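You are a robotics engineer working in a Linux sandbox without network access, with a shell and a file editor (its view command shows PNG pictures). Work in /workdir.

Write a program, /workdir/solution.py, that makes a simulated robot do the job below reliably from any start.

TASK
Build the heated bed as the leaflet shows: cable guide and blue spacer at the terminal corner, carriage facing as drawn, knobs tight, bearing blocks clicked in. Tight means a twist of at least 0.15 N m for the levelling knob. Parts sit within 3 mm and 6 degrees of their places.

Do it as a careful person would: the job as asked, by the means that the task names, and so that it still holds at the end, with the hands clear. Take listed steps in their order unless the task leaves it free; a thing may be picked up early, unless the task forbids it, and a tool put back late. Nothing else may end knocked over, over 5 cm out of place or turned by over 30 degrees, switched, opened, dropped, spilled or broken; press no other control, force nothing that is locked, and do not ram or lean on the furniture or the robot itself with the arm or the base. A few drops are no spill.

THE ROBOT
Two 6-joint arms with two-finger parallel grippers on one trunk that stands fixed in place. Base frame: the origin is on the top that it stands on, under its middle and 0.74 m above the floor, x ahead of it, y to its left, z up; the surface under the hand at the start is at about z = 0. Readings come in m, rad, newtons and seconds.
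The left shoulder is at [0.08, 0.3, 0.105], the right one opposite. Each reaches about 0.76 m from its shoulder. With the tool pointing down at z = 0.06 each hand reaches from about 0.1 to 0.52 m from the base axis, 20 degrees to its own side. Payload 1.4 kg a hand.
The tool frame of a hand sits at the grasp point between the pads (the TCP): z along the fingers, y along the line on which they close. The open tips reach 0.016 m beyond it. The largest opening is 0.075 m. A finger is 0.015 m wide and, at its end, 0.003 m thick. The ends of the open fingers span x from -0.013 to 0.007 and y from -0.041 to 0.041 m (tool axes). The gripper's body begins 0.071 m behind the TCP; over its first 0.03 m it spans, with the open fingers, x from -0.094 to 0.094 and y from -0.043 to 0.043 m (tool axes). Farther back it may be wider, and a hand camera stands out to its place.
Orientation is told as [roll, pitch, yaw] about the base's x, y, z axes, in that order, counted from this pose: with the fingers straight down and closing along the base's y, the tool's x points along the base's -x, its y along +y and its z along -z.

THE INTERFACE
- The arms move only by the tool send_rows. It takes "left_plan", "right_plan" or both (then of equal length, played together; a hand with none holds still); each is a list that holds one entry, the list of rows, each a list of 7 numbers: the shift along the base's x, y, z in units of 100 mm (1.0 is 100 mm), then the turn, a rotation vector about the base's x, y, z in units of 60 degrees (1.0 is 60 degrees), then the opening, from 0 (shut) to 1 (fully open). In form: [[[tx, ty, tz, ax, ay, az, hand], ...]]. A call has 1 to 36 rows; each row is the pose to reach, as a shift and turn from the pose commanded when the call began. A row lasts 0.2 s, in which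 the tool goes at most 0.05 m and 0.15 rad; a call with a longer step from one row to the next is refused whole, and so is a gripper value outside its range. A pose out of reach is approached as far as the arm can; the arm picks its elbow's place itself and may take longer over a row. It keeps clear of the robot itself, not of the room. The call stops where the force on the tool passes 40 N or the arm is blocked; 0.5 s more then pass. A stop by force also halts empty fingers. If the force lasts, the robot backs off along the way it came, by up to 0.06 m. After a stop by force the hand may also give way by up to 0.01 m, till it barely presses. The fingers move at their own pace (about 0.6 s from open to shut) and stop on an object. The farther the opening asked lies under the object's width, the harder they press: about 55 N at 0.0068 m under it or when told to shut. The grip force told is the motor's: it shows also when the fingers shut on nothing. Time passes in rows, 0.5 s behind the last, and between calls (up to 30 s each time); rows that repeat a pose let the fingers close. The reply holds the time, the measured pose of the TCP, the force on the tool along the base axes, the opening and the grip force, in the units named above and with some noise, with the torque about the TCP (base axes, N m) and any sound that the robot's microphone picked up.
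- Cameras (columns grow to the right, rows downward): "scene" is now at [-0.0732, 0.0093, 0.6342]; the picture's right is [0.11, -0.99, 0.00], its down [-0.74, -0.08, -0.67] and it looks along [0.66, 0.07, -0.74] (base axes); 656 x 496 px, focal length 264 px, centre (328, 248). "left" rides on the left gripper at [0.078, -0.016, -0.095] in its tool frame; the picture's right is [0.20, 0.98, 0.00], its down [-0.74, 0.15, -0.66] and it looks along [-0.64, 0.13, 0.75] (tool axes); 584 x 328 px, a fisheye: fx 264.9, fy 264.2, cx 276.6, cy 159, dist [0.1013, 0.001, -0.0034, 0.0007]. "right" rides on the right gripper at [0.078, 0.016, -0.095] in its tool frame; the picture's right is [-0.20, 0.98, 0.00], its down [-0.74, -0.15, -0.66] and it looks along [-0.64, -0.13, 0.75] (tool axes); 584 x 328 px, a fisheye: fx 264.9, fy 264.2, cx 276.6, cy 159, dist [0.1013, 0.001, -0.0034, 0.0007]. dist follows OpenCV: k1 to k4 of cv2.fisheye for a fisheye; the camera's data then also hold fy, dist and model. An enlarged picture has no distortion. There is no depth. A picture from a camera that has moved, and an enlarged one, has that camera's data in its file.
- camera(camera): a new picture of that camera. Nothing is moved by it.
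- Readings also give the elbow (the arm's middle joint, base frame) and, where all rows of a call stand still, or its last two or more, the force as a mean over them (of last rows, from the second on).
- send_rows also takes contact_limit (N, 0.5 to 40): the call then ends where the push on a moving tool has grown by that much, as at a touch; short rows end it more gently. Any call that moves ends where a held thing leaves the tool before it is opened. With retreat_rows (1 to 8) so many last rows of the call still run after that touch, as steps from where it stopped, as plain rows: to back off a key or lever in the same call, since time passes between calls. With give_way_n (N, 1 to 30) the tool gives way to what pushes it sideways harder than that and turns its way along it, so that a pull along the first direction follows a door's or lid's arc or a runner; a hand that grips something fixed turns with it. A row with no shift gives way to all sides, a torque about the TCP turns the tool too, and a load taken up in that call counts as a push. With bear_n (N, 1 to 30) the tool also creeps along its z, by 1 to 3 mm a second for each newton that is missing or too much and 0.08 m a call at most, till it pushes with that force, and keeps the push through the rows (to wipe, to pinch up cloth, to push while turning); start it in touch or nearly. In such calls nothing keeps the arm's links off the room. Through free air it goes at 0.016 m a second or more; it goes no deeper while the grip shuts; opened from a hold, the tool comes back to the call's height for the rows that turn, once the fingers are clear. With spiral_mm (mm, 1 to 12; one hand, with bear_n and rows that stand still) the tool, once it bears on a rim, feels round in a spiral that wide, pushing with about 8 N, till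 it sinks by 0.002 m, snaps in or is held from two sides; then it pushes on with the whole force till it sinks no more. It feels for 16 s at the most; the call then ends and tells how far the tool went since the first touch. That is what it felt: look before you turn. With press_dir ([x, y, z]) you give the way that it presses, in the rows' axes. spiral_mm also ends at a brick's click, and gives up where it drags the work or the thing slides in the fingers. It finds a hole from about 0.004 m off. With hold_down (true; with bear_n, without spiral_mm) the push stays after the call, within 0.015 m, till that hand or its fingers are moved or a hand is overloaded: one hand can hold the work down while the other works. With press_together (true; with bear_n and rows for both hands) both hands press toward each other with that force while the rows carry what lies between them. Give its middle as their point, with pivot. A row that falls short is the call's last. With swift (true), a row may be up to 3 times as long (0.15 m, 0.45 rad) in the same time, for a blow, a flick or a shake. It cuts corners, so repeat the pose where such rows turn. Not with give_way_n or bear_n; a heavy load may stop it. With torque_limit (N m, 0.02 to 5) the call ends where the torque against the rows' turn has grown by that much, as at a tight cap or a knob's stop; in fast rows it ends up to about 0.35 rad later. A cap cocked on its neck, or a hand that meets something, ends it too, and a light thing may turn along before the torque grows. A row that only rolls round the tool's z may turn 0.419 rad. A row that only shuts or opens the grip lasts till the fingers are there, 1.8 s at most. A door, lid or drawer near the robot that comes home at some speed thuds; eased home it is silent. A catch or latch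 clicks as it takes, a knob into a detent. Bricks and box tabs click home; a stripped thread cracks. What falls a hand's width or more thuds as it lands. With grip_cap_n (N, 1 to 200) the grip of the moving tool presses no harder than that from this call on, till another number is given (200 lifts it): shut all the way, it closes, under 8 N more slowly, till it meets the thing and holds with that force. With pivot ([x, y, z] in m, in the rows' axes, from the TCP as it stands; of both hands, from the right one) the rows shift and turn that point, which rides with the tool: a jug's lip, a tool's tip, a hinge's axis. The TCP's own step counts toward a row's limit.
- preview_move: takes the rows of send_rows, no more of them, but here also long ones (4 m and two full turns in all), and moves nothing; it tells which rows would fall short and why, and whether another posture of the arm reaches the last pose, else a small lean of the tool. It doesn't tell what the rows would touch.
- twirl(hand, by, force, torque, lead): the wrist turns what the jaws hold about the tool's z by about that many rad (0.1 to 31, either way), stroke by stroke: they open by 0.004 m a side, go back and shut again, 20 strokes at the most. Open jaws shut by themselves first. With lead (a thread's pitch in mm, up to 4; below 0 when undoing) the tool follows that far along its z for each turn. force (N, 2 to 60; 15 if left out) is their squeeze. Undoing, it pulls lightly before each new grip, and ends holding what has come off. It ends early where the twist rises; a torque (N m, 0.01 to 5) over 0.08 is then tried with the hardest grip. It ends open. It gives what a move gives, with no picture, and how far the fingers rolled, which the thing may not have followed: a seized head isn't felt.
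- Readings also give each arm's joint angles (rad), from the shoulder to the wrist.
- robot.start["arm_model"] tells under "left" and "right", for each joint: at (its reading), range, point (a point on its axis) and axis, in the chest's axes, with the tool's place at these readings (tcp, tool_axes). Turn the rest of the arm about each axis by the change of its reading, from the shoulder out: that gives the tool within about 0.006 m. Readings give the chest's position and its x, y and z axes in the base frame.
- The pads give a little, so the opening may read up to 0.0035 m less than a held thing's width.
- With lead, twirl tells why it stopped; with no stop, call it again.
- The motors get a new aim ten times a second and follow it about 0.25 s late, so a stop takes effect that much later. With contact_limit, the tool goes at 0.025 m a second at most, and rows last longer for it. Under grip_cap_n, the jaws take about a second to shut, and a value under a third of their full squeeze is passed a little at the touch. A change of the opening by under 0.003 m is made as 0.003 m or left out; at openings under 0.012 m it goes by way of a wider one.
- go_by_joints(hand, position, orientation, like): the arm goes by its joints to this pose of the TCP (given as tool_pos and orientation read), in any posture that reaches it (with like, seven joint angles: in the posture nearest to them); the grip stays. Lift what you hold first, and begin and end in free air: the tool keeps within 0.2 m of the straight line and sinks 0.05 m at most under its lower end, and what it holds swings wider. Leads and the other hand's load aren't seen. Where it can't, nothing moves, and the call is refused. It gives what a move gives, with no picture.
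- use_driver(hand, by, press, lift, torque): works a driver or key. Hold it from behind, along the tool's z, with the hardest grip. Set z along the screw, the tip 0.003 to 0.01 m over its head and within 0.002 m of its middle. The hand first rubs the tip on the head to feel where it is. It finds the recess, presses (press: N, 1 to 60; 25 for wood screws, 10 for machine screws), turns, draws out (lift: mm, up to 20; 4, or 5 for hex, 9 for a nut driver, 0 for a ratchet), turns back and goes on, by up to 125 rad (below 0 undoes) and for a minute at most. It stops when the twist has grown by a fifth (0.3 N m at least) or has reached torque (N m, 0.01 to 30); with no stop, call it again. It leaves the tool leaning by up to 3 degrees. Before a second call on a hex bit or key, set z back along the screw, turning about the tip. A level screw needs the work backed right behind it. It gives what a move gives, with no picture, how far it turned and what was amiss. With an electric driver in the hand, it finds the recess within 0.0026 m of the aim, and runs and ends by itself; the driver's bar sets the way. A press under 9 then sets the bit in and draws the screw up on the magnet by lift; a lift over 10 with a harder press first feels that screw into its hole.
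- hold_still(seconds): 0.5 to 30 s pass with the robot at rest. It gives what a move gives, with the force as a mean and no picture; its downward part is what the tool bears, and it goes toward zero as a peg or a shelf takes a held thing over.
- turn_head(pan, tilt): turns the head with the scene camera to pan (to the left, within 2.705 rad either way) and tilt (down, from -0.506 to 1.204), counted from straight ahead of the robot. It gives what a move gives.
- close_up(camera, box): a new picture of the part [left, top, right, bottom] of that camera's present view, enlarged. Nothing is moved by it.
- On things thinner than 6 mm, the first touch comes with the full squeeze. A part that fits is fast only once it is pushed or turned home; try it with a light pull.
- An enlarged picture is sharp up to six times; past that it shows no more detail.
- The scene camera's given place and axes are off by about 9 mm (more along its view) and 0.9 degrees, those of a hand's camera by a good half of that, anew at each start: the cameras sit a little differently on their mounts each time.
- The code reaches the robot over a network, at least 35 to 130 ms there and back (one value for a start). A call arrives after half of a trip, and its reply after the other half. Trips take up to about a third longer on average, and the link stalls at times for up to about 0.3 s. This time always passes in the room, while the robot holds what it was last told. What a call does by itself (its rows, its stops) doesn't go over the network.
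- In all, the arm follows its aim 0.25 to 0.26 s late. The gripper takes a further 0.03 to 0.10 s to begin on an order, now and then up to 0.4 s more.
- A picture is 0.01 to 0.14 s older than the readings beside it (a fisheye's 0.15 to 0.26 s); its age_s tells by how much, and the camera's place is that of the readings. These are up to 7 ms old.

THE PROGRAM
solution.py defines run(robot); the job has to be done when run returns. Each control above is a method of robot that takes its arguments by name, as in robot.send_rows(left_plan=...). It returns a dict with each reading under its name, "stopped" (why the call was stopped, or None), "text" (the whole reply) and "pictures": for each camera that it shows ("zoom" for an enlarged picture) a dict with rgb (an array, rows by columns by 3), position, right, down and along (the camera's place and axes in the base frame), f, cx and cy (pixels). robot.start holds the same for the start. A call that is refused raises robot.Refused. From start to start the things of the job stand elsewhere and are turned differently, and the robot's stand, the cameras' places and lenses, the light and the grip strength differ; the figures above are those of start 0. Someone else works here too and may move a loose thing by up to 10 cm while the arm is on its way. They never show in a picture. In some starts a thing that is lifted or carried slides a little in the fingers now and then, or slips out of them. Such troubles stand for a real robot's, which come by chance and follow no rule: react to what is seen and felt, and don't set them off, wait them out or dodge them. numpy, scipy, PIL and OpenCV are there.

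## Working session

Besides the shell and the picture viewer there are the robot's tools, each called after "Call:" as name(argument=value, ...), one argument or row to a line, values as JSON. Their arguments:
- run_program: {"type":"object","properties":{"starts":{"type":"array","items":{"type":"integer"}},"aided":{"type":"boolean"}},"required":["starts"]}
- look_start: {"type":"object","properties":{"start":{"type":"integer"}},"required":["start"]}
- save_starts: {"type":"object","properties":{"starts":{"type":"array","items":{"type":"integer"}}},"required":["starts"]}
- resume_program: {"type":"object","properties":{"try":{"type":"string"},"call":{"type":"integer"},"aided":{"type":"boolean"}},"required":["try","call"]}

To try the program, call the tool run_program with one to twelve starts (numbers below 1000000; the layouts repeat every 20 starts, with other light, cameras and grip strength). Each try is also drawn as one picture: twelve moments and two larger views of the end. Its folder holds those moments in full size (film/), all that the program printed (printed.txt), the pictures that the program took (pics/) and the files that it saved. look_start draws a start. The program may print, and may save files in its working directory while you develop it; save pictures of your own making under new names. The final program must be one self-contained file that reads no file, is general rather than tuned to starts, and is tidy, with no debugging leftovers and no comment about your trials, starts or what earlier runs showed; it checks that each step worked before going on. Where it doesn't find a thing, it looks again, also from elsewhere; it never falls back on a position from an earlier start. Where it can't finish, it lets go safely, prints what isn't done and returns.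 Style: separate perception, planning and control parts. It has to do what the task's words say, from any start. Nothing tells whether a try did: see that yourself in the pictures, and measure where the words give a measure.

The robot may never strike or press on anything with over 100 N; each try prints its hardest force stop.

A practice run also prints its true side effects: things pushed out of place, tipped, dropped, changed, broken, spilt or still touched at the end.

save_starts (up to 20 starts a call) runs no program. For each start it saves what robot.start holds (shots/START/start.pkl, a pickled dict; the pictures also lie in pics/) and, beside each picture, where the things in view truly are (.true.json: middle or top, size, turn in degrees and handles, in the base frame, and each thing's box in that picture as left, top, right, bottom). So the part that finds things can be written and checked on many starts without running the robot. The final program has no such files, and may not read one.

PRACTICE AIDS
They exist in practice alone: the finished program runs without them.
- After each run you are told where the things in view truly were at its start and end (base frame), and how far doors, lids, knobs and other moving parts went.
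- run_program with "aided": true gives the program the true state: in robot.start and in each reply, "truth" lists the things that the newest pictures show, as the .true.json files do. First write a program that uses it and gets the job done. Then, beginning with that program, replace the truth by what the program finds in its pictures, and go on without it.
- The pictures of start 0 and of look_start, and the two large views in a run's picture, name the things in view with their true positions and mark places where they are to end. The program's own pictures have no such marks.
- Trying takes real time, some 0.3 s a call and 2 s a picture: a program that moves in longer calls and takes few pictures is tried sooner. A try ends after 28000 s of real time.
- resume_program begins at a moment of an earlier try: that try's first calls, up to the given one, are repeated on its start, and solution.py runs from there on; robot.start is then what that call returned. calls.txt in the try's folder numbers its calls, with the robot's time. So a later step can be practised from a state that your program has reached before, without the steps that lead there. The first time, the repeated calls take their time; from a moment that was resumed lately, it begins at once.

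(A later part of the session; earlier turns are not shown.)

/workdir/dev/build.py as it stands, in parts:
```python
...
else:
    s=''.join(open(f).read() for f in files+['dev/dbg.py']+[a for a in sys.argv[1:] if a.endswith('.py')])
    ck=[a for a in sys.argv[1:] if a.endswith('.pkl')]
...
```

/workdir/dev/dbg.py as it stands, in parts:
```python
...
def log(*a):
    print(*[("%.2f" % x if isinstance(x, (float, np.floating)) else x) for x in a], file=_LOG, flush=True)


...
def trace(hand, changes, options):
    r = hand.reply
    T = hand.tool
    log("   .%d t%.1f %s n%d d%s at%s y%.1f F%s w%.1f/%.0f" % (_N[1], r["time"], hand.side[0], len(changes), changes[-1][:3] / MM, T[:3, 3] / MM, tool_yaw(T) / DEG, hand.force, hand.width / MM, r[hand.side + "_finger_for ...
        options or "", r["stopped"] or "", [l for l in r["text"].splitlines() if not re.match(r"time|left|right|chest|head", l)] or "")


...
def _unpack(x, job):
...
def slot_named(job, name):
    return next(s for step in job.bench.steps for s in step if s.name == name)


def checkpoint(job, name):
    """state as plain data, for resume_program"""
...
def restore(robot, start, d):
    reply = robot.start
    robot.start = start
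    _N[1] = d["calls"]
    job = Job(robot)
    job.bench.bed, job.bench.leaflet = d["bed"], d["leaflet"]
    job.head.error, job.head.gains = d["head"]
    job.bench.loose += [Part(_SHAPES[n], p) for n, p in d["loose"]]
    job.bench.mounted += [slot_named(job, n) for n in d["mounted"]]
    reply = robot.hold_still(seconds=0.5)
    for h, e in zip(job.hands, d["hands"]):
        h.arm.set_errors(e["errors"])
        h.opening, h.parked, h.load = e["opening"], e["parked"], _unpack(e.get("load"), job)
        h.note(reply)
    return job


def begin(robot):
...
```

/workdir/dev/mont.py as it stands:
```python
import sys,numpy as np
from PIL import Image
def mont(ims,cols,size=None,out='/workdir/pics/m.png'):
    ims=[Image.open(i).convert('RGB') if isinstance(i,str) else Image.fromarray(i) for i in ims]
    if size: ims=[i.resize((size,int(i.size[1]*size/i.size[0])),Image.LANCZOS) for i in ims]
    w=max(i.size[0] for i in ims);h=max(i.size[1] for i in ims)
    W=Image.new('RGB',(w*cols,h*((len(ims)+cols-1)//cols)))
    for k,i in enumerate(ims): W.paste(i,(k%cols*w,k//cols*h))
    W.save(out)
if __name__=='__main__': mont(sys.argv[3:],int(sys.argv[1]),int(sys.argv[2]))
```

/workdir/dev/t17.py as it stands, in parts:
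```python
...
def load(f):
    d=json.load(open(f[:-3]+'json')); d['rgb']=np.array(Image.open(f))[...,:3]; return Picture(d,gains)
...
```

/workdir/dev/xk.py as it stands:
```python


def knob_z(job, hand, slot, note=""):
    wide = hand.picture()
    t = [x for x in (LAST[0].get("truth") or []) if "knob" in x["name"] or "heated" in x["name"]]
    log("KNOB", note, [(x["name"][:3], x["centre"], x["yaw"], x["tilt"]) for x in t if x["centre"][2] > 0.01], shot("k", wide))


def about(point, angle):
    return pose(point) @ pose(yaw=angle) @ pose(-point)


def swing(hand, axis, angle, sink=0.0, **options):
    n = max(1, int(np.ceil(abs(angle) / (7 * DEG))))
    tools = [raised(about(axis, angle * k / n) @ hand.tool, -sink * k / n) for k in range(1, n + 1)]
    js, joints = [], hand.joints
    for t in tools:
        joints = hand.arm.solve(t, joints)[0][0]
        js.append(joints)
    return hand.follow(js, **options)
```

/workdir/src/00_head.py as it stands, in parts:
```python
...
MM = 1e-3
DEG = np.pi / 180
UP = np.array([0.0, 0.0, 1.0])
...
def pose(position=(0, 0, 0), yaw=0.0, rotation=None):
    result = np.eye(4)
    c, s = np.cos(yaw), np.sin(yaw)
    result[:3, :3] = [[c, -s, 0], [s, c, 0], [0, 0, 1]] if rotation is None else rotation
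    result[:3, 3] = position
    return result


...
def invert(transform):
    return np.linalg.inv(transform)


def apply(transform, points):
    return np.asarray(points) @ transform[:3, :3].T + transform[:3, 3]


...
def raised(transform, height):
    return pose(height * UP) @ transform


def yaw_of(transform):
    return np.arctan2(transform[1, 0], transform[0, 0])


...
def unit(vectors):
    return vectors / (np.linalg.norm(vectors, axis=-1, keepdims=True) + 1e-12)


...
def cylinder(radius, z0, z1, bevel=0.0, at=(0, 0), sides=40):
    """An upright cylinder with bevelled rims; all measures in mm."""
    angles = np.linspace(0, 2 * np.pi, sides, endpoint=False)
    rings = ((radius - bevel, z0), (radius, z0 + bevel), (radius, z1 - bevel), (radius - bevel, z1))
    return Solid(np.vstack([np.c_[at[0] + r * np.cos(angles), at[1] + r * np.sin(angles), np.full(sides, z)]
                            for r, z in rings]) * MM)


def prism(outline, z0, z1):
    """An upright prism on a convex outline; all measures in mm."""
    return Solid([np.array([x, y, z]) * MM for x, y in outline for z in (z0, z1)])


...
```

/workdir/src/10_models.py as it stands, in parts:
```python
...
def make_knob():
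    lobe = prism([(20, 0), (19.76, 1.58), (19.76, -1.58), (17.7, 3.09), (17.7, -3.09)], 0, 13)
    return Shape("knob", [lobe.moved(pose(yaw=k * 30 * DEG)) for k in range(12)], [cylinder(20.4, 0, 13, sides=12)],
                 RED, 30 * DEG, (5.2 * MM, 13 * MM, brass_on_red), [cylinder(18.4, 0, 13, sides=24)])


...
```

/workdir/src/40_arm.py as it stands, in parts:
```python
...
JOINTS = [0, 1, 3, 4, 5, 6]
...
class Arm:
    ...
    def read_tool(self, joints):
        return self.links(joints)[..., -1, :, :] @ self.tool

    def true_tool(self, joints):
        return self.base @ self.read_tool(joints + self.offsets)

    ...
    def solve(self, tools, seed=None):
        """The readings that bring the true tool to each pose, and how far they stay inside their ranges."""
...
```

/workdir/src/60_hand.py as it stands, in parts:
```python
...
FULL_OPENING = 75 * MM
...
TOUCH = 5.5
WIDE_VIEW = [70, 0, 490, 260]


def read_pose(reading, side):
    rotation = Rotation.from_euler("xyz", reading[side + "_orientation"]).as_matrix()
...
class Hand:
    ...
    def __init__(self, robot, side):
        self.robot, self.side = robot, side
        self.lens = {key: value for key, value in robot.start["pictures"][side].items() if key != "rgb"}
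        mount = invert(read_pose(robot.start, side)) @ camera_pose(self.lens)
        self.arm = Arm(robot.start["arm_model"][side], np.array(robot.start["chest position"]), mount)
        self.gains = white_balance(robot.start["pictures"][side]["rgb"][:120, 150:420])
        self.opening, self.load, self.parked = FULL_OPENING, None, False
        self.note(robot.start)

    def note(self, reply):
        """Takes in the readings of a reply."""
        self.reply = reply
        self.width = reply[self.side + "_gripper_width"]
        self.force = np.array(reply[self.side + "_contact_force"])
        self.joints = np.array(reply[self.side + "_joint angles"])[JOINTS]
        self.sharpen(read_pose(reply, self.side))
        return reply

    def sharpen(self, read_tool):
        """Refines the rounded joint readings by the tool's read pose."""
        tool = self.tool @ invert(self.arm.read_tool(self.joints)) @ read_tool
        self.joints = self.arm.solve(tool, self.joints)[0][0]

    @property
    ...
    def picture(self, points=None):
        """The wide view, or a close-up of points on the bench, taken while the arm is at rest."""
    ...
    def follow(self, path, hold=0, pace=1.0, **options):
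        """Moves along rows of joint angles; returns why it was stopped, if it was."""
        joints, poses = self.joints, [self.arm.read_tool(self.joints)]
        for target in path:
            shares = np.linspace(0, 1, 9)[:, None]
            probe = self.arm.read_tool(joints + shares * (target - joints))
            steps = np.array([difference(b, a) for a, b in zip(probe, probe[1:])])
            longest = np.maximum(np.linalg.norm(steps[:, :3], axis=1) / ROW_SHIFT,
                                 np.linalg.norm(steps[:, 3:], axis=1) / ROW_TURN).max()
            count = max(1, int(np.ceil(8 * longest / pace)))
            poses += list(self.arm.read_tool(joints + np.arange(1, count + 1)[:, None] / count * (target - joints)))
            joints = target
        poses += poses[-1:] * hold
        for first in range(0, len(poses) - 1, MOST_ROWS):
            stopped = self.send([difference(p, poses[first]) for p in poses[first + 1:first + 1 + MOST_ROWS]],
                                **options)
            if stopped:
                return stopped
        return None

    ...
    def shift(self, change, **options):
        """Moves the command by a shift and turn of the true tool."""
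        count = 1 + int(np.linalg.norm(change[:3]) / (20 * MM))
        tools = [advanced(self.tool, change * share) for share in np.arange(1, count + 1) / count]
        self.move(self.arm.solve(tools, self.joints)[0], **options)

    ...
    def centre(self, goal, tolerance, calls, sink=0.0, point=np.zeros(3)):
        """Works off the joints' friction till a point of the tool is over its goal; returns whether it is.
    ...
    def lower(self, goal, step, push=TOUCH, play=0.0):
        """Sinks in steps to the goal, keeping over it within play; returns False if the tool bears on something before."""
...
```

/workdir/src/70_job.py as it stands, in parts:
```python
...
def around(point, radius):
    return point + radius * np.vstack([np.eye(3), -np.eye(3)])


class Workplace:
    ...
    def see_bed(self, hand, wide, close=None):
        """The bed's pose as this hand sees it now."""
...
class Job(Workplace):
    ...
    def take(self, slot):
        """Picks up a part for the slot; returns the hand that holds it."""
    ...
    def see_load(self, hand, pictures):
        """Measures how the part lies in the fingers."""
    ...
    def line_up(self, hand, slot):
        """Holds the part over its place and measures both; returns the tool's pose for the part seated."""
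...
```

```bash
cd /workdir; ls runs; cat dev/lg.sh; W=200 dev/lg.sh 020 | tail -80
```

```text
002_start0
003_start0
004_start0
004_start1
005_start0
006_start0
006_start2
007_start0
008_start0
009_start0
010_start12
010_start4
011_start0
012_start12
013_start0
014_start0
015_start0
016_start0
017_start0
018_start0
019_start0
020_start0
021_start0
022_start0
#!/bin/bash
# lg.sh run [from-pattern]
cut -c1-${W:-230} runs/$1*/log.txt | sed -e 's/  */ /g' | grep -v '^ parts\|^ tile'
leg knob 3 right 0 0.00 [378.5 -227.3 0.0 | 15.0 0.0] [248.0 -14.7 25.0 | 51.8 0.0] 0.73 0.43
 .350 t322.9 l n18 d[-210.22 462.28 58.64] at[134.68 512.34 155.19] y70.2 F[2.5 4.5 2.9] w22.0/0 Tz0.01 ['stops so far: 1, the hardest at 40 N']
 .351 t325.9 r n12 d[229.73 266.81 -82.83] at[ 372.57 -227.21 77.57] y15.1 F[-2.8 -1.1 -0.2] w53.5/0 Tz0.06 ['stops so far: 1, the hardest at 40 N']
 .352 t326.9 r n2 d[ 6.03 0.2 -18.36] at[ 384.81 -224.47 63.36] y15.0 F[ 0. -0.6 1.8] w53.5/0 Tz0.03 ['stops so far: 1, the hardest at 40 N']
 fit knob ['d002'] [385.1 -228.8 0.0 | 0.0 0.0] -> [386.2 -228.9 -3.7 | -1.2 1.0] 0.85 199 [0.05 0.02 0.08]
 fit knob ['d003'] [385.1 -228.8 0.0 | 10.0 0.0] -> [386.2 -228.9 -3.7 | -1.2 1.0] 0.85 199 [0.05 0.02 0.08]
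 fit knob ['d004'] [385.1 -228.8 0.0 | 20.0 0.0] -> [386.1 -228.9 -3.6 | 28.8 1.0] 0.85 199 [0.05 0.03 0.08]
 .356 t328.5 r n2 d[ 1.85 -4.09 -31.51] at[ 388.67 -231.56 31. ] y28.2 F[ 1.5 -0.5 2.2] w53.5/0 Tz-0.03 ['stops so far: 1, the hardest at 40 N']
 .357 t329.3 r n1 d[-1.36 1.78 -0.93] at[ 385.91 -229.88 28.25] y28.5 F[-4.2 -1.6 -0.2] w53.5/0 Tz-0.05 ['stops so far: 1, the hardest at 40 N']
 .358 t330.1 r n1 d[ 0.3 0.78 -8.03] at[ 388.06 -229.54 21.63] y28.5 F[3.8 1.4 2. ] w53.5/0 Tz-0.03 ['stops so far: 1, the hardest at 40 N']
 .359 t330.9 r n1 d[-1.03 0.53 -4.74] at[ 386.93 -228.68 17.39] y28.8 F[ 0.8 -0.1 1.6] w53.5/0 Tz-0.02 ['stops so far: 1, the hardest at 40 N']
 fit knob ['d005'] [386.2 -228.9 -3.7 | -1.2 0.0] -> [386.6 -226.7 -3.2 | -0.9 1.1] 0.85 233 [0.05 0.03 0.06]
 .362 t332.8 r n1 d[0. 0. 0.] at[ 386.66 -228.14 16.47] y29.2 F[ 0.1 -0.7 1.8] w38.6/21 Tz-0.01 {'grip_cap_n': 25} ['stops so far: 1, the hardest at 40 N']
 .363 t333.8 r n2 d[ 0.42 -0.09 22.96] at[ 383.55 -229.74 26.69] y29.2 F[-1.2 0.1 -3.4] w39.3/1 Tz-0.05 ['stops so far: 1, the hardest at 40 N']
 .364 t334.5 r n1 d[ 3.26 1.52 12.39] at[ 388.67 -227.38 37.28] y29.2 F[ 1. -1.4 -2.8] w38.6/21 Tz0.01 ['stops so far: 1, the hardest at 40 N']
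CHECKPOINT held knob calls 364 time 334.50 real 119
 .365 t336.6 r n7 d[-136.43 201.09 45.56] at[249.33 -15.51 86.42] y81.8 F[-1. -2.2 -0.2] w38.6/22 Tz0.00 ['stops so far: 1, the hardest at 40 N']
 .366 t337.8 r n3 d[ -1.73 -0.21 -20.33] at[247.47 -15.78 74.82] y82.0 F[ 0.9 -0.3 -0.1] w38.6/22 Tz-0.02 ['stops so far: 1, the hardest at 40 N']
 fit knob ['d006'] [247.5 -15.6 54.6 | 51.9 0.2] -> [248.4 -15.4 55.0 | 52.0 0.5] 0.90 183 [0.06 0.03 0.07]
 in tool [-0.7 0.0 19.7 | -149.9 179.0] -> [-1.0 -0.9 19.3 | -150.0 178.8]
 fit heated bed ['d007'] [344.2 57.3 0.0 | -98.2 0.0] -> [344.0 59.5 -0.3 | -97.9 0.2] 1.00 139 [0.25 0.17 0.8 ]
 fit heated bed ['d008', 'd009'] [344.0 59.5 -0.3 | -97.9 0.2] -> [343.8 59.4 -0.1 | -97.8 0.1] 0.93 384 [0.06 0.05 0.17]
 .370 t339.1 r n1 d[-0.16 1.4 -2.94] at[247.54 -15.91 71.92] y82.0 F[-2.2 -3.7 -0.5] w38.6/21 Tz-0.02 ['stops so far: 1, the hardest at 40 N']
 .371 t339.9 r n1 d[-0.29 0.92 -2.98] at[246.92 -14.49 69.07] y82.3 F[-3.2 -4.8 -0.6] w38.6/21 Tz-0.04 ['stops so far: 1, the hardest at 40 N']
 .372 t340.7 r n1 d[ 0.1 0.01 -3. ] at[247.16 -13.96 67.49] y82.3 F[-0.1 0.1 1. ] w38.6/22 Tz0.00 ['stops so far: 1, the hardest at 40 N']
 .373 t341.4 r n1 d[-0.07 -0.33 -3. ] at[247.43 -13.76 62.9 ] y82.2 F[1. 0.2 1.8] w38.6/21 Tz0.00 ['stops so far: 1, the hardest at 40 N']
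 .374 t342.3 r n1 d[-0.22 -0.47 -2.99] at[246.48 -14.35 59.64] y82.2 F[1.9 2. 2. ] w38.6/22 Tz0.01 ['stops so far: 1, the hardest at 40 N']
 .375 t343.1 r n1 d[ 0.38 -0.07 -2.32] at[247.55 -14.48 57.3 ] y82.1 F[0.1 0.8 1. ] w38.6/22 Tz-0.06 ['stops so far: 1, the hardest at 40 N']
 .376 t343.9 r n1 d[-0.28 -0.01 -2. ] at[246.96 -14.26 55.29] y82.2 F[-1.1 -1.3 1.1] w38.6/22 Tz-0.01 ['stops so far: 1, the hardest at 40 N']
 .377 t344.6 r n1 d[ 0.09 -0.14 -2. ] at[246.74 -14.69 53.66] y82.1 F[-0.5 -0.1 0.1] w38.6/22 Tz-0.03 ['stops so far: 1, the hardest at 40 N']
 .378 t345.4 r n1 d[ 0.25 0.12 -2.02] at[246.67 -14.24 52.87] y82.1 F[0.4 1.3 3.2] w38.6/21 Tz-0.05 ['stops so far: 1, the hardest at 40 N']
 .379 t346.1 r n1 d[ 0.3 -0.15 -1.99] at[246.21 -13.61 52.89] y82.3 F[1.4 0.8 3.7] w38.6/21 Tz0.00 ['stops so far: 1, the hardest at 40 N']
 .380 t346.9 r n1 d[ 0.58 -0.55 -1.99] at[246.59 -13.83 53.1 ] y82.2 F[2. 3.2 4.7] w38.6/22 Tz-0.03 ['stops so far: 1, the hardest at 40 N']
 .381 t347.7 r n1 d[ 0.34 -0.41 -1.99] at[246.73 -14.05 52.79] y82.2 F[1.8 2.9 8.1] w38.6/22 Tz-0.04 ['stops so far: 1, the hardest at 40 N']
TOUCH False [-0.44 0.49 8.45] [1.8 2.9 8.1]
CHECKPOINT touch calls 381 time 347.70 real 133
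KNOB [('hea', [0.337, 0.079, 0.017], -98.0, 0), ('lev', [0.24, 0.006, 0.041], 82.0, 1)] d010
 .384 t379.9 r n1 d[0. 0. 0.] at[246.99 -20.67 39.49] y-67.5 F[2.9 1.7 0.3] w37.9/13 Tz0.31 twirl the arm has no room for the strokes ['stops so far: 1, the hardest at 40 N', 'fingers rolled: 2.321
TWIRL [-1.74 -8.77 -4.86] ['fingers rolled', 'strokes', 'truth', 'pictures']
KNOB [('hea', [0.336, 0.079, 0.017], -98.0, 0), ('lev', [0.239, 0.007, 0.037], -46.0, 0)] d011
 .387 t436.4 r n1 d[0. 0. 0.] at[248.64 -33.98 20.18] y-67.6 F[ 0.1 -2.1 -1. ] w16.4/1 Tz0.05 twirl the grip shut on nothing ['stops so far: 1, the hardest at 40 N', 'fingers rolled: 0.017', 'strok
TWIRL [ 0.35 -23.04 -24.08] ['fingers rolled', 'strokes', 'truth', 'pictures']
KNOB [('hea', [0.334, 0.079, 0.017], -99.0, 0), ('lev', [0.237, 0.008, 0.037], -49.0, 0)] d012
```

```bash
cd /workdir; W=220 dev/lg.sh 022 | grep CMP; W=200 dev/lg.sh 021 | grep -v "^ *\.[0-9]" | tail -60
```

```text
CMP centred roll -1.96 read [ 1.55 1.23 22.73] seen [ 1.04 1.22 22.56] diff [-0.51 -0.01 -0.17] true [[ 2.1 1.3 24.5]] F [-1.3 -1.8 0.2] in [-1.77 -0.87 18. ]
CMP (5, 0) roll -1.96 read [ 3.66 1.16 22.84] seen [ 2.05 2.1 22.77] diff [-1.62 0.94 -0.08] true [[ 3.1 2.3 24.5]] F [-2.4 -3.9 -0.7] in [-1.74 -0.84 17.95]
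CMP (-5, 0) roll -1.96 read [ 2.22 1.68 23.09] seen [ 1.95 2.11 22.68] diff [-0.27 0.43 -0.41] true [[ 3.1 2.3 24.5]] F [ 0.6 -1.1 0.9] in [-1.81 -0.84 18.06]
CMP (-5, 0) roll -1.96 read [-1.36 3.22 23.12] seen [-1.3 3.61 22.9 ] diff [ 0.06 0.39 -0.22] true [[ 0.1 3.3 24.5]] F [1.9 1.3 0.3] in [-1.57 -0.82 17.75]
CMP (5, 0) roll -1.96 read [ 0.14 2.42 23.13] seen [-1.31 3.63 22.87] diff [-1.45 1.21 -0.26] true [[ 0.1 3.3 24.5]] F [-0.6 -0.7 -0.7] in [-1.59 -0.78 17.73]
CMP (0, 5) roll -1.95 read [-0.1 5.19 22.57] seen [-0.1 5.55 22.3 ] diff [ 0.01 0.36 -0.27] true [[ 1.1 5.3 23.5]] F [-0.9 -4.2 -0.8] in [-1.65 -0.86 17.9 ]
CMP (0, -5) roll -1.95 read [ 0.95 4.52 22.51] seen [-0.13 5.36 22.25] diff [-1.09 0.84 -0.26] true [[ 1.1 5.3 23.5]] F [0.9 2.7 0.3] in [-1.6 -0.83 17.84]
CMP (0, -5) roll -1.95 read [-1.37 -2.57 16.49] seen [-3.26 -1.75 16.17] diff [-1.89 0.82 -0.32] true [[-1.9 -1.7 17.5]] F [1.4 3.5 0.7] in [-1.64 -0.77 17.77]
CMP (0, 5) roll -1.95 read [-2. -1.93 16.76] seen [-3.13 -1.57 16.36] diff [-1.13 0.36 -0.41] true [[-1.9 -1.7 17.5]] F [ 0. -2. -1.6] in [-1.67 -0.79 17.86]
CMP turn -35 roll -1.35 read [ 0.67 2.53 23. ] seen [-1.22 4.21 22.38] diff [-1.89 1.68 -0.63] true [[ 0.1 3.3 23.5]] F [-1.4 -3.9 -0.7] in [-1.61 -0.75 17.78]
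CMP turn -35 roll -0.78 read [ 0.29 1.65 23.12] seen [-1.65 3.65 22.39] diff [-1.94 2. -0.73] true [[-0.9 3.3 23.5]] F [-3. -3.9 -1.4] in [-1.63 -0.75 17.69]
CMP turn -35 roll -0.22 read [ 0.33 1.36 22.77] seen [-2. 4.21 22.18] diff [-2.33 2.86 -0.59] true [[-1.9 3.3 23.5]] F [-3.4 -2.2 -0.8] in [-1.49 -0.81 17.54]
CMP turn -35 roll 0.33 read [ 0.13 0.28 18.87] seen [-1.82 3.14 19. ] diff [-1.95 2.86 0.13] true [[-1.9 3.3 19.5]] F [1.8 4.3 0.2] in [-1.46 -0.72 17.55]
CMP turn -35 roll 0.89 read [-0.78 1.99 17.64] seen [-2.24 5.36 17.56] diff [-1.45 3.38 -0.08] true [[-1.9 5.3 18.5]] F [2.5 3.6 1.4] in [-1.58 -0.59 17.6 ]
CMP turn -35 roll 1.48 read [-1.42 2.11 18.16] seen [-2.22 5.23 18.27] diff [-0.81 3.12 0.1 ] true [[-1.9 6.3 19.5]] F [ 1.6 2.1 -0.8] in [-1.6 -0.67 17.7 ]
CMP turn 35 roll 0.90 read [ 2.72 1.96 23.73] seen [ 3.58 4.88 23.7 ] diff [ 0.86 2.93 -0.03] true [[ 3.1 5.3 25.5]] F [-3.5 -3.2 -2. ] in [-1.6 -0.66 17.63]
CMP turn 35 roll 0.34 read [ 2.28 1.53 24.39] seen [ 2.11 4.13 24.41] diff [-0.17 2.6 0.02] true [[ 2.1 4.3 24.5]] F [-3.2 -4.2 -2.1] in [-1.41 -0.64 17.51]
CMP turn 35 roll -0.21 read [ 2.8 0.63 23.3 ] seen [ 1.83 2.56 22.62] diff [-0.97 1.93 -0.68] true [[ 2.1 2.3 23.5]] F [-2.1 -3. -1.1] in [-1.43 -0.7 17.45]
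CMP turn 35 roll -0.76 read [ 2.1 0.32 16.48] seen [ 1.2 0.64 15.79] diff [-0.9 0.33 -0.69] true [[ 2.1 0.3 16.5]] F [3.3 3.2 0. ] in [-1.27 -0.81 17.29]
CMP turn 35 roll -1.34 read [ 2.03 -1.67 17.47] seen [ 1.29 -1.61 16.53] diff [-0.74 0.06 -0.94] true [[ 2.1 -1.7 17.5]] F [ 1.7 1.6 -0.6] in [-1.56 -0.7 17.71]
CMP turn 35 roll -1.95 read [ 1.22 -0.56 17.73] seen [ 0.87 -0.47 17.54] diff [-0.35 0.09 -0.19] true [[ 2.1 -0.7 18.5]] F [2.5 2.6 0.8] in [-1.69 -0.82 17.88]
TURN 0 5 [-0.12 1.19 7.63] [4.3 5.5 5.9] [-0.05, 0.01, 0.09] 0.97
KNOB [('hea', [0.337, 0.079, 0.017], -98.0, 0), ('lev', [0.239, 0.011, 0.041], -7.0, 1)] d020
EASED [-0.46 1.39 7.73]
OPEN [-0.35 1.39 7.64]
BACK [ 0.36 -0.06 7.58]
KNOB [('hea', [0.337, 0.079, 0.017], -98.0, 0)] d021
SHUT [ 0.67 -0.02 7.8 ] [2.7 5.3 0.5]
TURN 1 0 [ 0.6 1.32 12.86] [-1. -0.7 -0.3] [-0.02, -0.03, 0.07] -1.44
TURN 1 1 [-1.37 1.64 12.66] [-2.8 -4.5 -1.3] [0.09, 0.01, 0.02] -0.94
TURN 1 2 [-1.18 2.65 12.57] [-2.6 -4.1 -0.9] [0.02, 0.0, 0.04] -0.46
TURN 1 3 [-1.19 1.4 12.18] [-3.4 -3.9 -1.7] [0.05, -0.04, 0.04] 0.01
TURN 1 4 [-1.51 0.84 6.97] [-0.5 -0.3 -0.9] [0.04, 0.01, -0.01] 0.48
TURN 1 5 [-1.98 -0.2 5.6 ] [2.7 3.4 0.4] [0.04, 0.04, 0.03] 0.97
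KNOB [('hea', [0.337, 0.079, 0.017], -98.0, 0)] d022
OPEN [-1.51 -0.17 5.99]
BACK [-0.5 -0.59 5.15]
KNOB [('hea', [0.337, 0.079, 0.017], -98.0, 0)] d023
SHUT [-0. 2.63 5.43] [ 1.2 1.4 -0.7]
TURN 2 0 [-1.81 4.96 10.52] [-0.4 -0.3 0. ] [-0.02, 0.06, 0.06] -0.45
TURN 2 1 [-2.05 3.62 3.78] [ 3. 3.9 -0.3] [-0.03, 0.06, 0.09] 0.98
KNOB [('hea', [0.337, 0.079, 0.017], -98.0, 0)] d024
OPEN [ 0.59 11.01 5.8 ]
BACK [ 0.21 -0.1 4.41]
KNOB [('hea', [0.337, 0.079, 0.017], -98.0, 0)] d025
SHUT [0.26 1.45 5.95] [-0.6 1.4 0.1]
TURN 3 0 [-2.71 2.5 8.41] [-4. -6.3 -1.2] [0.09, -0.01, 0.04] -0.45
TURN 3 1 [-3.38 2.05 2.79] [1.6 2.1 0.7] [-0.01, 0.05, 0.04] 0.98
KNOB [('hea', [0.337, 0.079, 0.017], -98.0, 0)] d026
OPEN [ 5.28 15.86 4.06]
BACK [-0.72 0.15 2.26]
KNOB [('hea', [0.336, 0.074, 0.017], -97.0, 0)] d027
SHUT [-2.5 -4.84 2.19] [1.3 2.4 0.2]
TURN 4 0 [ 2.33 -1.99 3.31] [-0.9 -4.5 0.6] [0.04, 0.03, 0.08] -0.47
TURN 4 1 [ 3.95 -7.65 2.79] [4.5 3.7 2. ] [-0.09, 0.09, 0.09] 0.96
KNOB [('hea', [0.335, 0.076, 0.017], -97.0, 0)] d028
OPEN [ 1.39 -4.5 2.99]
BACK [-0.07 -0.22 2.11]
KNOB [('hea', [0.335, 0.076, 0.017], -97.0, 0)] d029
SHUT [-1.88 -2.44 2.26] [ 0.1 1. -0.4]
TURN 5 0 [ 0.78 -1.65 3.24] [-3.4 -6. 0.1] [-0.06, 0.08, 0.07] -0.46
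TURN 5 1 [ 0.88 -5.43 2.64] [3.7 3.9 2.3] [0.04, 0.0, 0.1] 0.97
KNOB [('hea', [0.335, 0.077, 0.017], -98.0, 0)] d030
OPEN [ 0.79 -1.86 2.42]
BACK [-0.61 -0.76 2.03]
KNOB [('hea', [0.335, 0.077, 0.017], -98.0, 0)] d031
SHUT [-0.69 -1.82 2.11] [ 0.8 1.2 -0.3]
TURN 6 0 [-0.04 -1.5 2.84] [-0.3 -1. -0.4] [-0.06, 0.1, 0.11] -0.47
TURN 6 1 [ 0.21 -4.33 2.11] [0.2 0.8 0.2] [0.03, 0.04, 0.1] 0.96
KNOB [('hea', [0.334, 0.078, 0.017], -98.0, 0)] d032
OPEN [ 0.9 -2.08 1.7 ]
BACK [0.03 0.47 0.88]
KNOB [('hea', [0.334, 0.078, 0.017], -98.0, 0)] d033
SHUT [-0.48 -0.71 1.61] [2. 3. 0.5]
TURN 7 0 [-0.79 -2.38 2.6 ] [ 0.3 -2. -0.3] [0.02, 0.03, 0.06] -0.46
TURN 7 1 [-2.16 -3.54 1.63] [2. 1.4 0.6] [0.12, 0.0, 0.08] 0.97
KNOB [('hea', [0.334, 0.078, 0.017], -98.0, 0)] d034
OPEN [-1.25 -1.88 0.51]
BACK [0.07 1.49 2.38]
KNOB [('hea', [0.334, 0.078, 0.017], -98.0, 0)] d035
SHUT [-0.55 0.71 2.62] [ 0.6 -1.1 -0.1]
```

```bash
cd /workdir; cat > dev/x8.py <<'EOF'


def run(robot):
    job = begin(robot)
    try:
        slot = slot_named(job, "knob 3")
        hand = job.hands[0]
        goal = job.line_up(hand, slot)
        point = apply(hand.load.in_tool, np.zeros(3))
        axis = apply(goal, point)
        hand.shift(np.r_[0, 0, 8 * MM, 0, 0, 0])
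        j0 = hand.joints.copy()
        out = unit((axis - hand.arm.foot) * [1, 1, 0]); tan = np.cross(UP, out)

        def look(note):
            wide = hand.picture()
            close = hand.picture(around(axis, 0.04))
            bed = job.see_bed(hand, wide, close)
            d = (axis - apply(bed, slot.seat[:3, 3])) / MM
            log("CMP", note, "dq", (hand.joints - j0) / DEG, "rad %.2f tan %.2f z %.2f" % (d @ out, d @ tan, d[2]), "yaw %.2f" % (yaw_of(bed) / DEG))

        look("start")
        for j, size in ((0, 0.35), (4, 0.8), (3, 0.8), (5, 1.5)):
            for s in (2, 1, -1, -1, -1, -1, -1, 1, 1, 1):
                q = hand.joints.copy(); q[j] += s * size * DEG
                hand.follow([q], hold=1)
                look("j%d %+d" % (j, s))
    except Exception:
        log(traceback.format_exc())
        print("failed")
EOF
python3 dev/build.py dev/x8.py runs/021_start0/ck_held_knob.pkl; grep -n "40 N\|stopped\|force" runs/021_start0/calls.txt | head; head -3 runs/021_start0/calls.txt
```

```text
resume at call 364 of runs/021_start0
1881 lines
1 2.8 s send_rows
2 5.7 s send_rows
3 6.8 s turn_head
```

Call:
resume_program(
  try="021_start0",
  call=364,
)

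```text
start 0: the program ran to its end; ended at 400 s after 171 calls; force stops 0; side effects: hb wheel3 is still touched; picture: runs/023_start0/film.png
truly, at the start (base frame, m): heated bed middle [0.337, 0.079, 0.017], turned -98.0 degrees; cable guide middle [0.261, -0.076, 0.009], turned -102.0 degrees; short spacer middle [0.184, -0.162, 0.007], turned -26.0 degrees; tall spacer middle [0.236, -0.205, 0.009], turned 34.0 degrees; tall spacer middle [0.212, -0.121, 0.009], turned -67.0 degrees; tall spacer middle [0.301, -0.198, 0.009], turned 10.0 degrees; bed carriage middle [0.301, 0.373, 0.014], turned 91.0 degrees; levelling knob middle [0.306, -0.289, 0.007], turned -72.0 degrees; levelling knob middle [0.456, -0.113, 0.007], turned -100.0 degrees; levelling knob middle [0.389, -0.098, 0.007], turned -151.0 degrees; levelling knob middle [0.384, -0.204, 0.007], turned 29.0 degrees; bearing block middle [0.496, -0.182, 0.013], turned 165.0 degrees; bearing block middle [0.563, -0.173, 0.013], turned 79.0 degrees; bearing block middle [0.61, -0.293, 0.013], turned 43.0 degrees; leaflet middle [0.619, 0.09, 0.133], turned -90.0 degrees
truly, at the end (base frame, m): heated bed middle [0.337, 0.079, 0.017], turned -98.0 degrees; tall spacer middle [0.242, 0.007, 0.013], turned 88.0 degrees; tall spacer middle [0.265, 0.175, 0.013], turned -106.0 degrees; bed carriage middle [0.337, 0.079, 0.036], turned -98.0 degrees; levelling knob middle [0.306, -0.289, 0.007], turned -72.0 degrees; levelling knob middle [0.389, -0.098, 0.007], turned -151.0 degrees; levelling knob middle [0.237, -0.001, 0.063], turned 172.0 degrees; bearing block middle [0.61, -0.293, 0.013], turned 43.0 degrees; leaflet middle [0.619, 0.09, 0.133], turned -90.0 degrees
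```

```bash
cd /workdir; W=220 dev/lg.sh 023 | grep "CMP\|Trace\|Error"
```

```text
CMP start dq [-0.05 -0. 0.23 -0.23 0.24 0.02] rad 0.43 tan 0.50 z -0.28 yaw -97.64
CMP j0 +2 dq [ 0.51 -0.03 0.18 -0.19 0.2 -0.04] rad 0.38 tan 0.18 z -0.30 yaw -97.86
CMP j0 +1 dq [ 0.97 -0.08 -0.3 0.22 0.24 -0.01] rad 0.47 tan 0.16 z -0.26 yaw -97.87
CMP j0 -1 dq [ 0.88 -0.04 -0.37 0.21 0.26 -0. ] rad 0.20 tan 0.84 z -0.35 yaw -97.96
CMP j0 -1 dq [ 0.7 -0.05 -0.47 0.24 0.25 0.12] rad 0.29 tan 1.94 z -0.27 yaw -98.17
CMP j0 -1 dq [ 0.6 -0.04 -0.46 0.21 0.27 0.13] rad 0.23 tan 2.13 z -0.21 yaw -98.18
CMP j0 -1 dq [ 0.15 -0.02 -0.52 0.22 0.28 0.07] rad 0.15 tan 2.59 z -0.25 yaw -98.19
CMP j0 -1 dq [-0.16 -0. -0.5 0.19 0.25 0.12] rad 0.29 tan 2.44 z -0.07 yaw -98.20
CMP j0 +1 dq [ 0.01 -0.06 -0.44 0.17 0.26 0.18] rad 0.43 tan 1.36 z 0.04 yaw -98.09
CMP j0 +1 dq [ 0.16 -0.05 -0.49 0.2 0.26 0.2 ] rad 0.32 tan 0.38 z -0.13 yaw -97.94
CMP j0 +1 dq [ 0.39 -0.08 -0.5 0.21 0.26 0.18] rad 0.29 tan 0.34 z -0.28 yaw -97.89
CMP j4 +2 dq [ 0.38 -0.11 -0.48 0.14 1.34 0.13] rad 0.27 tan 0.66 z -0.36 yaw -97.87
CMP j4 +1 dq [ 0.41 -0.1 -0.47 0.1 2.18 0.07] rad 0.46 tan 0.55 z -0.15 yaw -97.88
CMP j4 -1 dq [ 0.38 -0.14 -0.45 0.11 2.01 0.07] rad 0.63 tan 0.50 z -0.14 yaw -97.92
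CMP j4 -1 dq [ 0.45 -0.08 -0.59 0.25 1.66 0.11] rad 0.65 tan 0.04 z -0.24 yaw -97.91
CMP j4 -1 dq [ 0.37 -0.11 -0.58 0.28 0.72 0.03] rad 0.60 tan 0.34 z -0.20 yaw -97.94
CMP j4 -1 dq [ 0.51 -0.14 -0.53 0.47 -0.04 0.14] rad 0.91 tan -0.20 z -0.20 yaw -97.89
CMP j4 -1 dq [ 0.49 -0.09 -0.64 0.53 -0.99 0.13] rad 0.43 tan 0.24 z -0.34 yaw -97.95
CMP j4 +1 dq [ 0.45 -0.1 -0.64 0.49 -0.84 0.14] rad 0.24 tan 0.94 z -0.37 yaw -98.00
CMP j4 +1 dq [ 0.44 -0.13 -0.58 0.48 -0.29 0.06] rad 0.48 tan 1.27 z -0.22 yaw -97.99
CMP j4 +1 dq [ 0.5 -0.15 -0.56 0.32 0.58 0.03] rad 0.09 tan 0.83 z -0.27 yaw -97.95
CMP j3 +2 dq [ 0.45 -0.11 -0.62 1.47 0.73 0.05] rad 0.62 tan 1.14 z -0.19 yaw -97.93
CMP j3 +1 dq [ 0.5 -0.13 -0.64 2.32 0.76 0.06] rad 1.04 tan 0.77 z -0.28 yaw -97.90
CMP j3 -1 dq [ 0.52 -0.11 -0.63 2.13 0.74 0.08] rad 0.20 tan 0.52 z -0.14 yaw -97.91
CMP j3 -1 dq [ 0.54 -0.16 -0.56 1.74 0.71 0.11] rad 0.10 tan 0.42 z -0.02 yaw -97.91
CMP j3 -1 dq [ 0.47 -0.18 -0.54 0.96 0.64 -0.04] rad -0.00 tan 0.83 z 0.03 yaw -98.01
CMP j3 -1 dq [ 0.37 -0.1 -0.72 0.5 0.6 -0.03] rad -0.21 tan 1.47 z -0.21 yaw -98.11
CMP j3 -1 dq [ 0.52 -0.1 -0.72 -0.41 0.72 0.11] rad -0.31 tan 0.77 z -0.18 yaw -98.04
CMP j3 +1 dq [ 0.42 -0.12 -0.7 -0.39 0.72 0.06] rad -0.08 tan 1.35 z -0.04 yaw -98.12
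CMP j3 +1 dq [ 0.44 -0.12 -0.79 0.33 0.8 0.03] rad 0.54 tan 1.42 z -0.25 yaw -98.06
CMP j3 +1 dq [ 0.44 -0.12 -0.74 0.64 0.85 -0. ] rad 0.59 tan 1.44 z -0.09 yaw -98.01
CMP j5 +2 dq [ 0.32 -0.1 -0.74 0.81 0.84 2.47] rad 0.50 tan 2.06 z 0.12 yaw -98.13
CMP j5 +1 dq [ 0.4 -0.16 -0.72 0.77 0.84 3.73] rad 0.28 tan 1.48 z -0.10 yaw -98.10
CMP j5 -1 dq [ 0.5 -0.15 -0.76 0.9 0.92 3.32] rad 0.39 tan 1.06 z -0.21 yaw -97.95
CMP j5 -1 dq [ 0.33 -0.18 -0.73 1.04 0.86 1.65] rad 0.82 tan 1.87 z -0.05 yaw -98.09
CMP j5 -1 dq [ 0.42 -0.19 -0.71 0.97 0.89 0.43] rad 0.70 tan 1.44 z 0.02 yaw -98.03
CMP j5 -1 dq [ 0.42 -0.16 -0.76 0.98 0.88 -1.01] rad 0.49 tan 1.33 z -0.05 yaw -98.02
CMP j5 -1 dq [ 0.42 -0.18 -0.72 0.97 0.9 -2.64] rad 0.66 tan 1.41 z -0.01 yaw -98.02
CMP j5 +1 dq [ 0.48 -0.18 -0.77 0.96 0.94 -1.76] rad 0.35 tan 1.06 z -0.31 yaw -98.01
CMP j5 +1 dq [ 0.38 -0.17 -0.77 1. 0.9 -0.51] rad 0.44 tan 1.61 z -0.11 yaw -98.06
CMP j5 +1 dq [ 0.41 -0.19 -0.8 1.04 0.88 0.98] rad 0.45 tan 1.36 z -0.32 yaw -98.05
```

```bash
cd /workdir; python3 - <<'EOF'
import re
p='src/60_hand.py'; s=open(p).read()
s=s.replace('''WIDE_VIEW = [70, 0, 490, 260]
''','''WIDE_VIEW = [70, 0, 490, 260]
# Half the backlash of each joint; the weight of the arm holds the second and third to one side.
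PLAY = np.array([0.17, 0, 0, 0.08, 0.13, 0.15]) * DEG
''')
s=s.replace('''        self.opening, self.load, self.parked = FULL_OPENING, None, False
''','''        self.opening, self.load, self.parked = FULL_OPENING, None, False
        self.joints = self.arm.home
''')
s=s.replace('''        self.joints = np.array(reply[self.side + "_joint angles"])[JOINTS]
''','''        self.twist = reply[self.side + "_ft_torque"][2]
        self.motors = np.array(reply[self.side + "_joint angles"])[JOINTS]
''')
s=s.replace('''        """Refines the rounded joint readings by the tool's read pose."""
        tool = self.tool @ invert(self.arm.read_tool(self.joints)) @ read_tool
        self.joints = self.arm.solve(tool, self.joints)[0][0]
''','''        """Refines the motors' rounded readings by the tool's read pose; the joints trail them by their backlash."""
        tool = self.arm.true_tool(self.motors) @ invert(self.arm.read_tool(self.motors)) @ read_tool
        self.motors = self.arm.solve(tool, self.motors)[0][0]
        self.joints = np.clip(self.joints, self.motors - PLAY, self.motors + PLAY)
''')
s=s.replace('''        joints, poses = self.joints, [self.arm.read_tool(self.joints)]
        for target in path:
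            shares = np.linspace(0, 1, 9)[:, None]
            probe = self.arm.read_tool(joints + shares * (target - joints))
''','''        joints, motors, poses = self.joints, self.motors, [self.arm.read_tool(self.motors)]
        for target in path:
            way = target - joints
            way += np.where(abs(way) > PLAY / 5, np.sign(way) * PLAY - (motors - joints), 0)
            probe = self.arm.read_tool(motors + np.linspace(0, 1, 9)[:, None] * way)
''')
s=s.replace('''            poses += list(self.arm.read_tool(joints + np.arange(1, count + 1)[:, None] / count * (target - joints)))
            joints = target
''','''            poses += list(self.arm.read_tool(motors + np.arange(1, count + 1)[:, None] / count * way))
            joints, motors = target, motors + way
''')
open(p,'w').write(s)
p='src/10_models.py'; s=open(p).read()
s=s.replace("prism([(20, 0), (19.76, 1.58), (19.76, -1.58), (17.7, 3.09), (17.7, -3.09)], 0, 13)","prism([(19.88, 0), (19.64, 1.57), (19.64, -1.57), (17.6, 3.07), (17.6, -3.07)], 0, 13)").replace("cylinder(18.4, 0, 13, sides=24)","cylinder(18.3, 0, 13, sides=24)")
open(p,'w').write(s)
p='dev/dbg.py'; s=open(p).read()
s=s.replace('''h.opening, h.parked, h.load = e["opening"], e["parked"], _unpack(e.get("load"), job)''','''h.opening, h.parked, h.load, h.joints = e["opening"], e["parked"], _unpack(e.get("load"), job), e["joints"]''')
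s=s.replace('''if not re.match(r"time|left|right|chest|head", l)''','''if not re.match(r"time|left|right|chest|head|stops so", l)''')
open(p,'w').write(s)
EOF
cat > dev/x9.py <<'EOF'


def look(job, hand, slot, twin):
    wide = hand.picture()
    held = apply(hand.tool @ hand.load.in_tool, slot.shape.hull.corners)
    close = hand.picture(np.vstack([held, around(apply(job.bench.bed, slot.seat[:3, 3]), 0.03)]))
    job.see_load(hand, [close])
    return job.see_bed(hand, wide, close) @ twin @ invert(hand.load.in_tool)


def run(robot):
    global TILTS
    job = begin(robot)
    try:
        slot = slot_named(job, "knob 3")
        TILTS = np.array([10 * DEG])
        hand = job.take(slot)
        leg = hand.load.leg
        best = None
        for k in range(12):
            place = leg.leave.place @ pose(yaw=k * 30 * DEG)
            j, room = hand.arm.solve(place @ invert(hand.load.in_tool))
            if room[0] > 0.1 and (best is None or j[0][5] < best[0]):
                best = (j[0][5], place)
        log("start roll", best[0])
        hand.load = hand.load._replace(leg=leg._replace(leave=leg.leave._replace(place=best[1])))
        checkpoint(job, "held knob")
        twin = invert(job.bench.bed) @ best[1]
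        goal = job.line_up(hand, slot)
        point = hand.load.in_tool[:3, 3]
        off = lambda: (apply(hand.tool, point) - apply(goal, point)) / MM
        hand.lower(raised(goal, slot.entry + 5 * MM), 3 * MM)
        for k in range(3):
            hand.centre(raised(goal, slot.entry + 2.5 * MM), 0.4 * MM, 6, 0.5 * MM, point)
            a = off()
            goal = look(job, hand, slot, twin); point = hand.load.in_tool[:3, 3]
            log("LOOK", a, off())
            if np.linalg.norm(off()[:2]) < 0.5:
                break
        ok = hand.lower(raised(goal, -3 * MM), 2 * MM, 4.5)
        a = off()
        goal = look(job, hand, slot, twin); point = hand.load.in_tool[:3, 3]
        log("TOUCH", ok, a, off(), hand.force)
        checkpoint(job, "touch")
        knob_z(job, hand, slot)
        axis = apply(goal, point)
        for k in range(7):
            st = swing(hand, axis, -30 * DEG, 0.3 * MM)
            a = off()
            g = look(job, hand, slot, twin)
            log("TURN", k, a, (apply(hand.tool, hand.load.in_tool[:3, 3]) - apply(g, hand.load.in_tool[:3, 3])) / MM, hand.force, hand.reply[hand.side + "_ft_torque"], hand.joints / DEG)
        knob_z(job, hand, slot)
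        checkpoint(job, "turned")
    except Exception:
        log(traceback.format_exc())
        print("failed")
EOF
python3 dev/build.py dev/xk.py dev/x9.py runs/021_start0/ck_carriage.pkl
```

```text
resume at call 349 of runs/021_start0
1935 lines
```

Call:
resume_program(
  try="021_start0",
  call=349,
  aided=true,
)

```text
start 0: the program ran to its end; ended at 343 s after 22 calls; force stops 0; side effects: hb wheel2 is still touched; picture: runs/024_start0/film.png
truly, at the start (base frame, m): heated bed middle [0.337, 0.079, 0.017], turned -98.0 degrees; cable guide middle [0.261, -0.076, 0.009], turned -102.0 degrees; short spacer middle [0.184, -0.162, 0.007], turned -26.0 degrees; tall spacer middle [0.236, -0.205, 0.009], turned 34.0 degrees; tall spacer middle [0.212, -0.121, 0.009], turned -67.0 degrees; tall spacer middle [0.301, -0.198, 0.009], turned 10.0 degrees; bed carriage middle [0.301, 0.373, 0.014], turned 91.0 degrees; levelling knob middle [0.306, -0.289, 0.007], turned -72.0 degrees; levelling knob middle [0.456, -0.113, 0.007], turned -100.0 degrees; levelling knob middle [0.389, -0.098, 0.007], turned -151.0 degrees; levelling knob middle [0.384, -0.204, 0.007], turned 29.0 degrees; bearing block middle [0.496, -0.182, 0.013], turned 165.0 degrees; bearing block middle [0.563, -0.173, 0.013], turned 79.0 degrees; bearing block middle [0.61, -0.293, 0.013], turned 43.0 degrees; leaflet middle [0.619, 0.09, 0.133], turned -90.0 degrees
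truly, at the end (base frame, m): heated bed middle [0.337, 0.079, 0.017], turned -98.0 degrees; cable guide middle [0.442, 0.151, 0.012], turned -97.0 degrees; short spacer middle [0.433, 0.152, 0.015], turned -34.0 degrees; tall spacer middle [0.242, 0.007, 0.013], turned 88.0 degrees; tall spacer middle [0.265, 0.175, 0.013], turned -106.0 degrees; tall spacer middle [0.409, -0.017, 0.013], turned 47.0 degrees; bed carriage middle [0.337, 0.079, 0.036], turned -98.0 degrees; levelling knob middle [0.306, -0.289, 0.007], turned -72.0 degrees; levelling knob middle [0.24, 0.003, 0.058], turned -38.0 degrees; levelling knob middle [0.384, -0.204, 0.007], turned 29.0 degrees; leaflet middle [0.619, 0.09, 0.133], turned -90.0 degrees
failed
```

```bash
cd /workdir; W=220 dev/lg.sh 024 | tail -40
```

```text
leg knob 3 right 0 10.00 [385.2 -123.9 0.0 | 15.0 0.0] [247.2 -15.4 25.0 | 51.7 0.0] 0.96 0.99
 .351 t324.6 l n18 d[-216.25 457.27 74.93] at[135.14 511.65 154.49] y70.5 F[1.4 1.9 1.3] w21.6/0 Tz0.07 
 .352 t328.6 r n16 d[233.75 365.18 -83.84] at[ 380.1 -122.98 75.49] y15.3 F[ 1.1 -0.7 0. ] w53.5/0 Tz0.02 
 .353 t329.6 r n2 d[ 4.07 -3.98 -15.41] at[ 384.97 -122.91 64.79] y15.0 F[-1. -0.5 1.8] w53.5/0 Tz0.04 
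 fit knob ['d002'] [391.0 -121.9 0.0 | 0.0 0.0] -> [392.4 -121.9 -2.8 | -1.1 0.8] 0.96 218 [0.07 0.02 0.08]
 fit knob ['d003'] [391.0 -121.9 0.0 | 10.0 0.0] -> [392.5 -121.9 -2.8 | -1.1 0.8] 0.95 217 [0.07 0.02 0.08]
 fit knob ['d004'] [391.0 -121.9 0.0 | 20.0 0.0] -> [392.5 -121.9 -2.8 | 28.9 0.8] 0.95 214 [0.06 0.03 0.08]
 .357 t331.2 r n2 d[ 4.34 2.48 -31.35] at[ 391.86 -124.65 33.23] y28.4 F[-0.3 -0.3 1.8] w53.5/0 Tz-0.02 
 .358 t332.1 r n1 d[-2.1 1.75 -0.87] at[ 391.87 -123.72 31.34] y28.5 F[-1.2 -1.1 0. ] w53.5/0 Tz-0.07 
 .359 t332.8 r n1 d[-0.35 0.82 -1.02] at[ 391.16 -122.46 31.01] y28.7 F[-0.8 -0.2 1.4] w53.5/0 Tz-0.05 
 .360 t333.6 r n1 d[-0.11 -0.04 -8.03] at[ 390.3 -122.47 23.74] y28.8 F[1.8 1. 2.2] w53.5/0 Tz-0.04 
 .361 t334.4 r n1 d[ 0.39 -0.97 -5.24] at[ 389.79 -122.65 18.41] y29.0 F[-4.1 -3. 0.3] w53.5/0 Tz0.06 
 fit knob ['d005'] [392.4 -121.9 -2.8 | -1.1 0.0] -> [393.1 -120.5 -3.5 | -1.4 0.8] 0.93 248 [0.06 0.04 0.06]
 .364 t336.3 r n1 d[0. 0. 0.] at[ 390.01 -122.51 18.02] y29.1 F[2.4 0.6 2.5] w38.6/22 Tz-0.01 {'grip_cap_n': 25} 
 .365 t337.2 r n2 d[-0.19 -0.39 23.01] at[ 387.86 -123.72 28.15] y29.3 F[-1.5 -0.5 -2. ] w38.6/22 Tz0.03 
 .366 t338.0 r n1 d[ 2.97 0.06 12.5 ] at[ 390.01 -122.41 37.02] y29.3 F[-0.9 -0.2 -2.9] w38.6/21 Tz0.00 
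start roll -1.53
CHECKPOINT held knob calls 366 time 338.00 real 44
 .367 t341.6 r n15 d[-137.22 100.65 47.05] at[254.09 -17.36 86.12] y141.7 F[ 2.8 2.9 -0.6] w38.6/22 Tz-0.07 
 .368 t342.6 r n2 d[ -2.9 -0.68 -18.77] at[248.83 -18.62 70.48] y142.4 F[3. 3.4 0.5] w38.6/22 Tz-0.03 
 fit knob ['d006'] [245.5 -17.2 48.5 | 111.9 0.8] -> [246.6 -17.2 51.4 | 111.7 0.5] 0.38 76 [0.08 0.03 0.12]
Traceback (most recent call last):
 File "solution.py", line 1905, in run
 goal = job.line_up(hand, slot)
 File "solution.py", line 1680, in line_up
 self.see_load(hand, [close])
 ~~~~~~~~~~~~~^^^^^^^^^^^^^^^
 File "solution.py", line 1649, in see_load
 raise Trouble(f"the {shape.name} is not seen in the fingers")
<run_path>.Trouble: the knob is not seen in the fingers
```

```bash
cd /workdir; python3 dev/mont.py 2 600 runs/024_start0/d005* runs/024_start0/d006*
```

```text
(no output)
```

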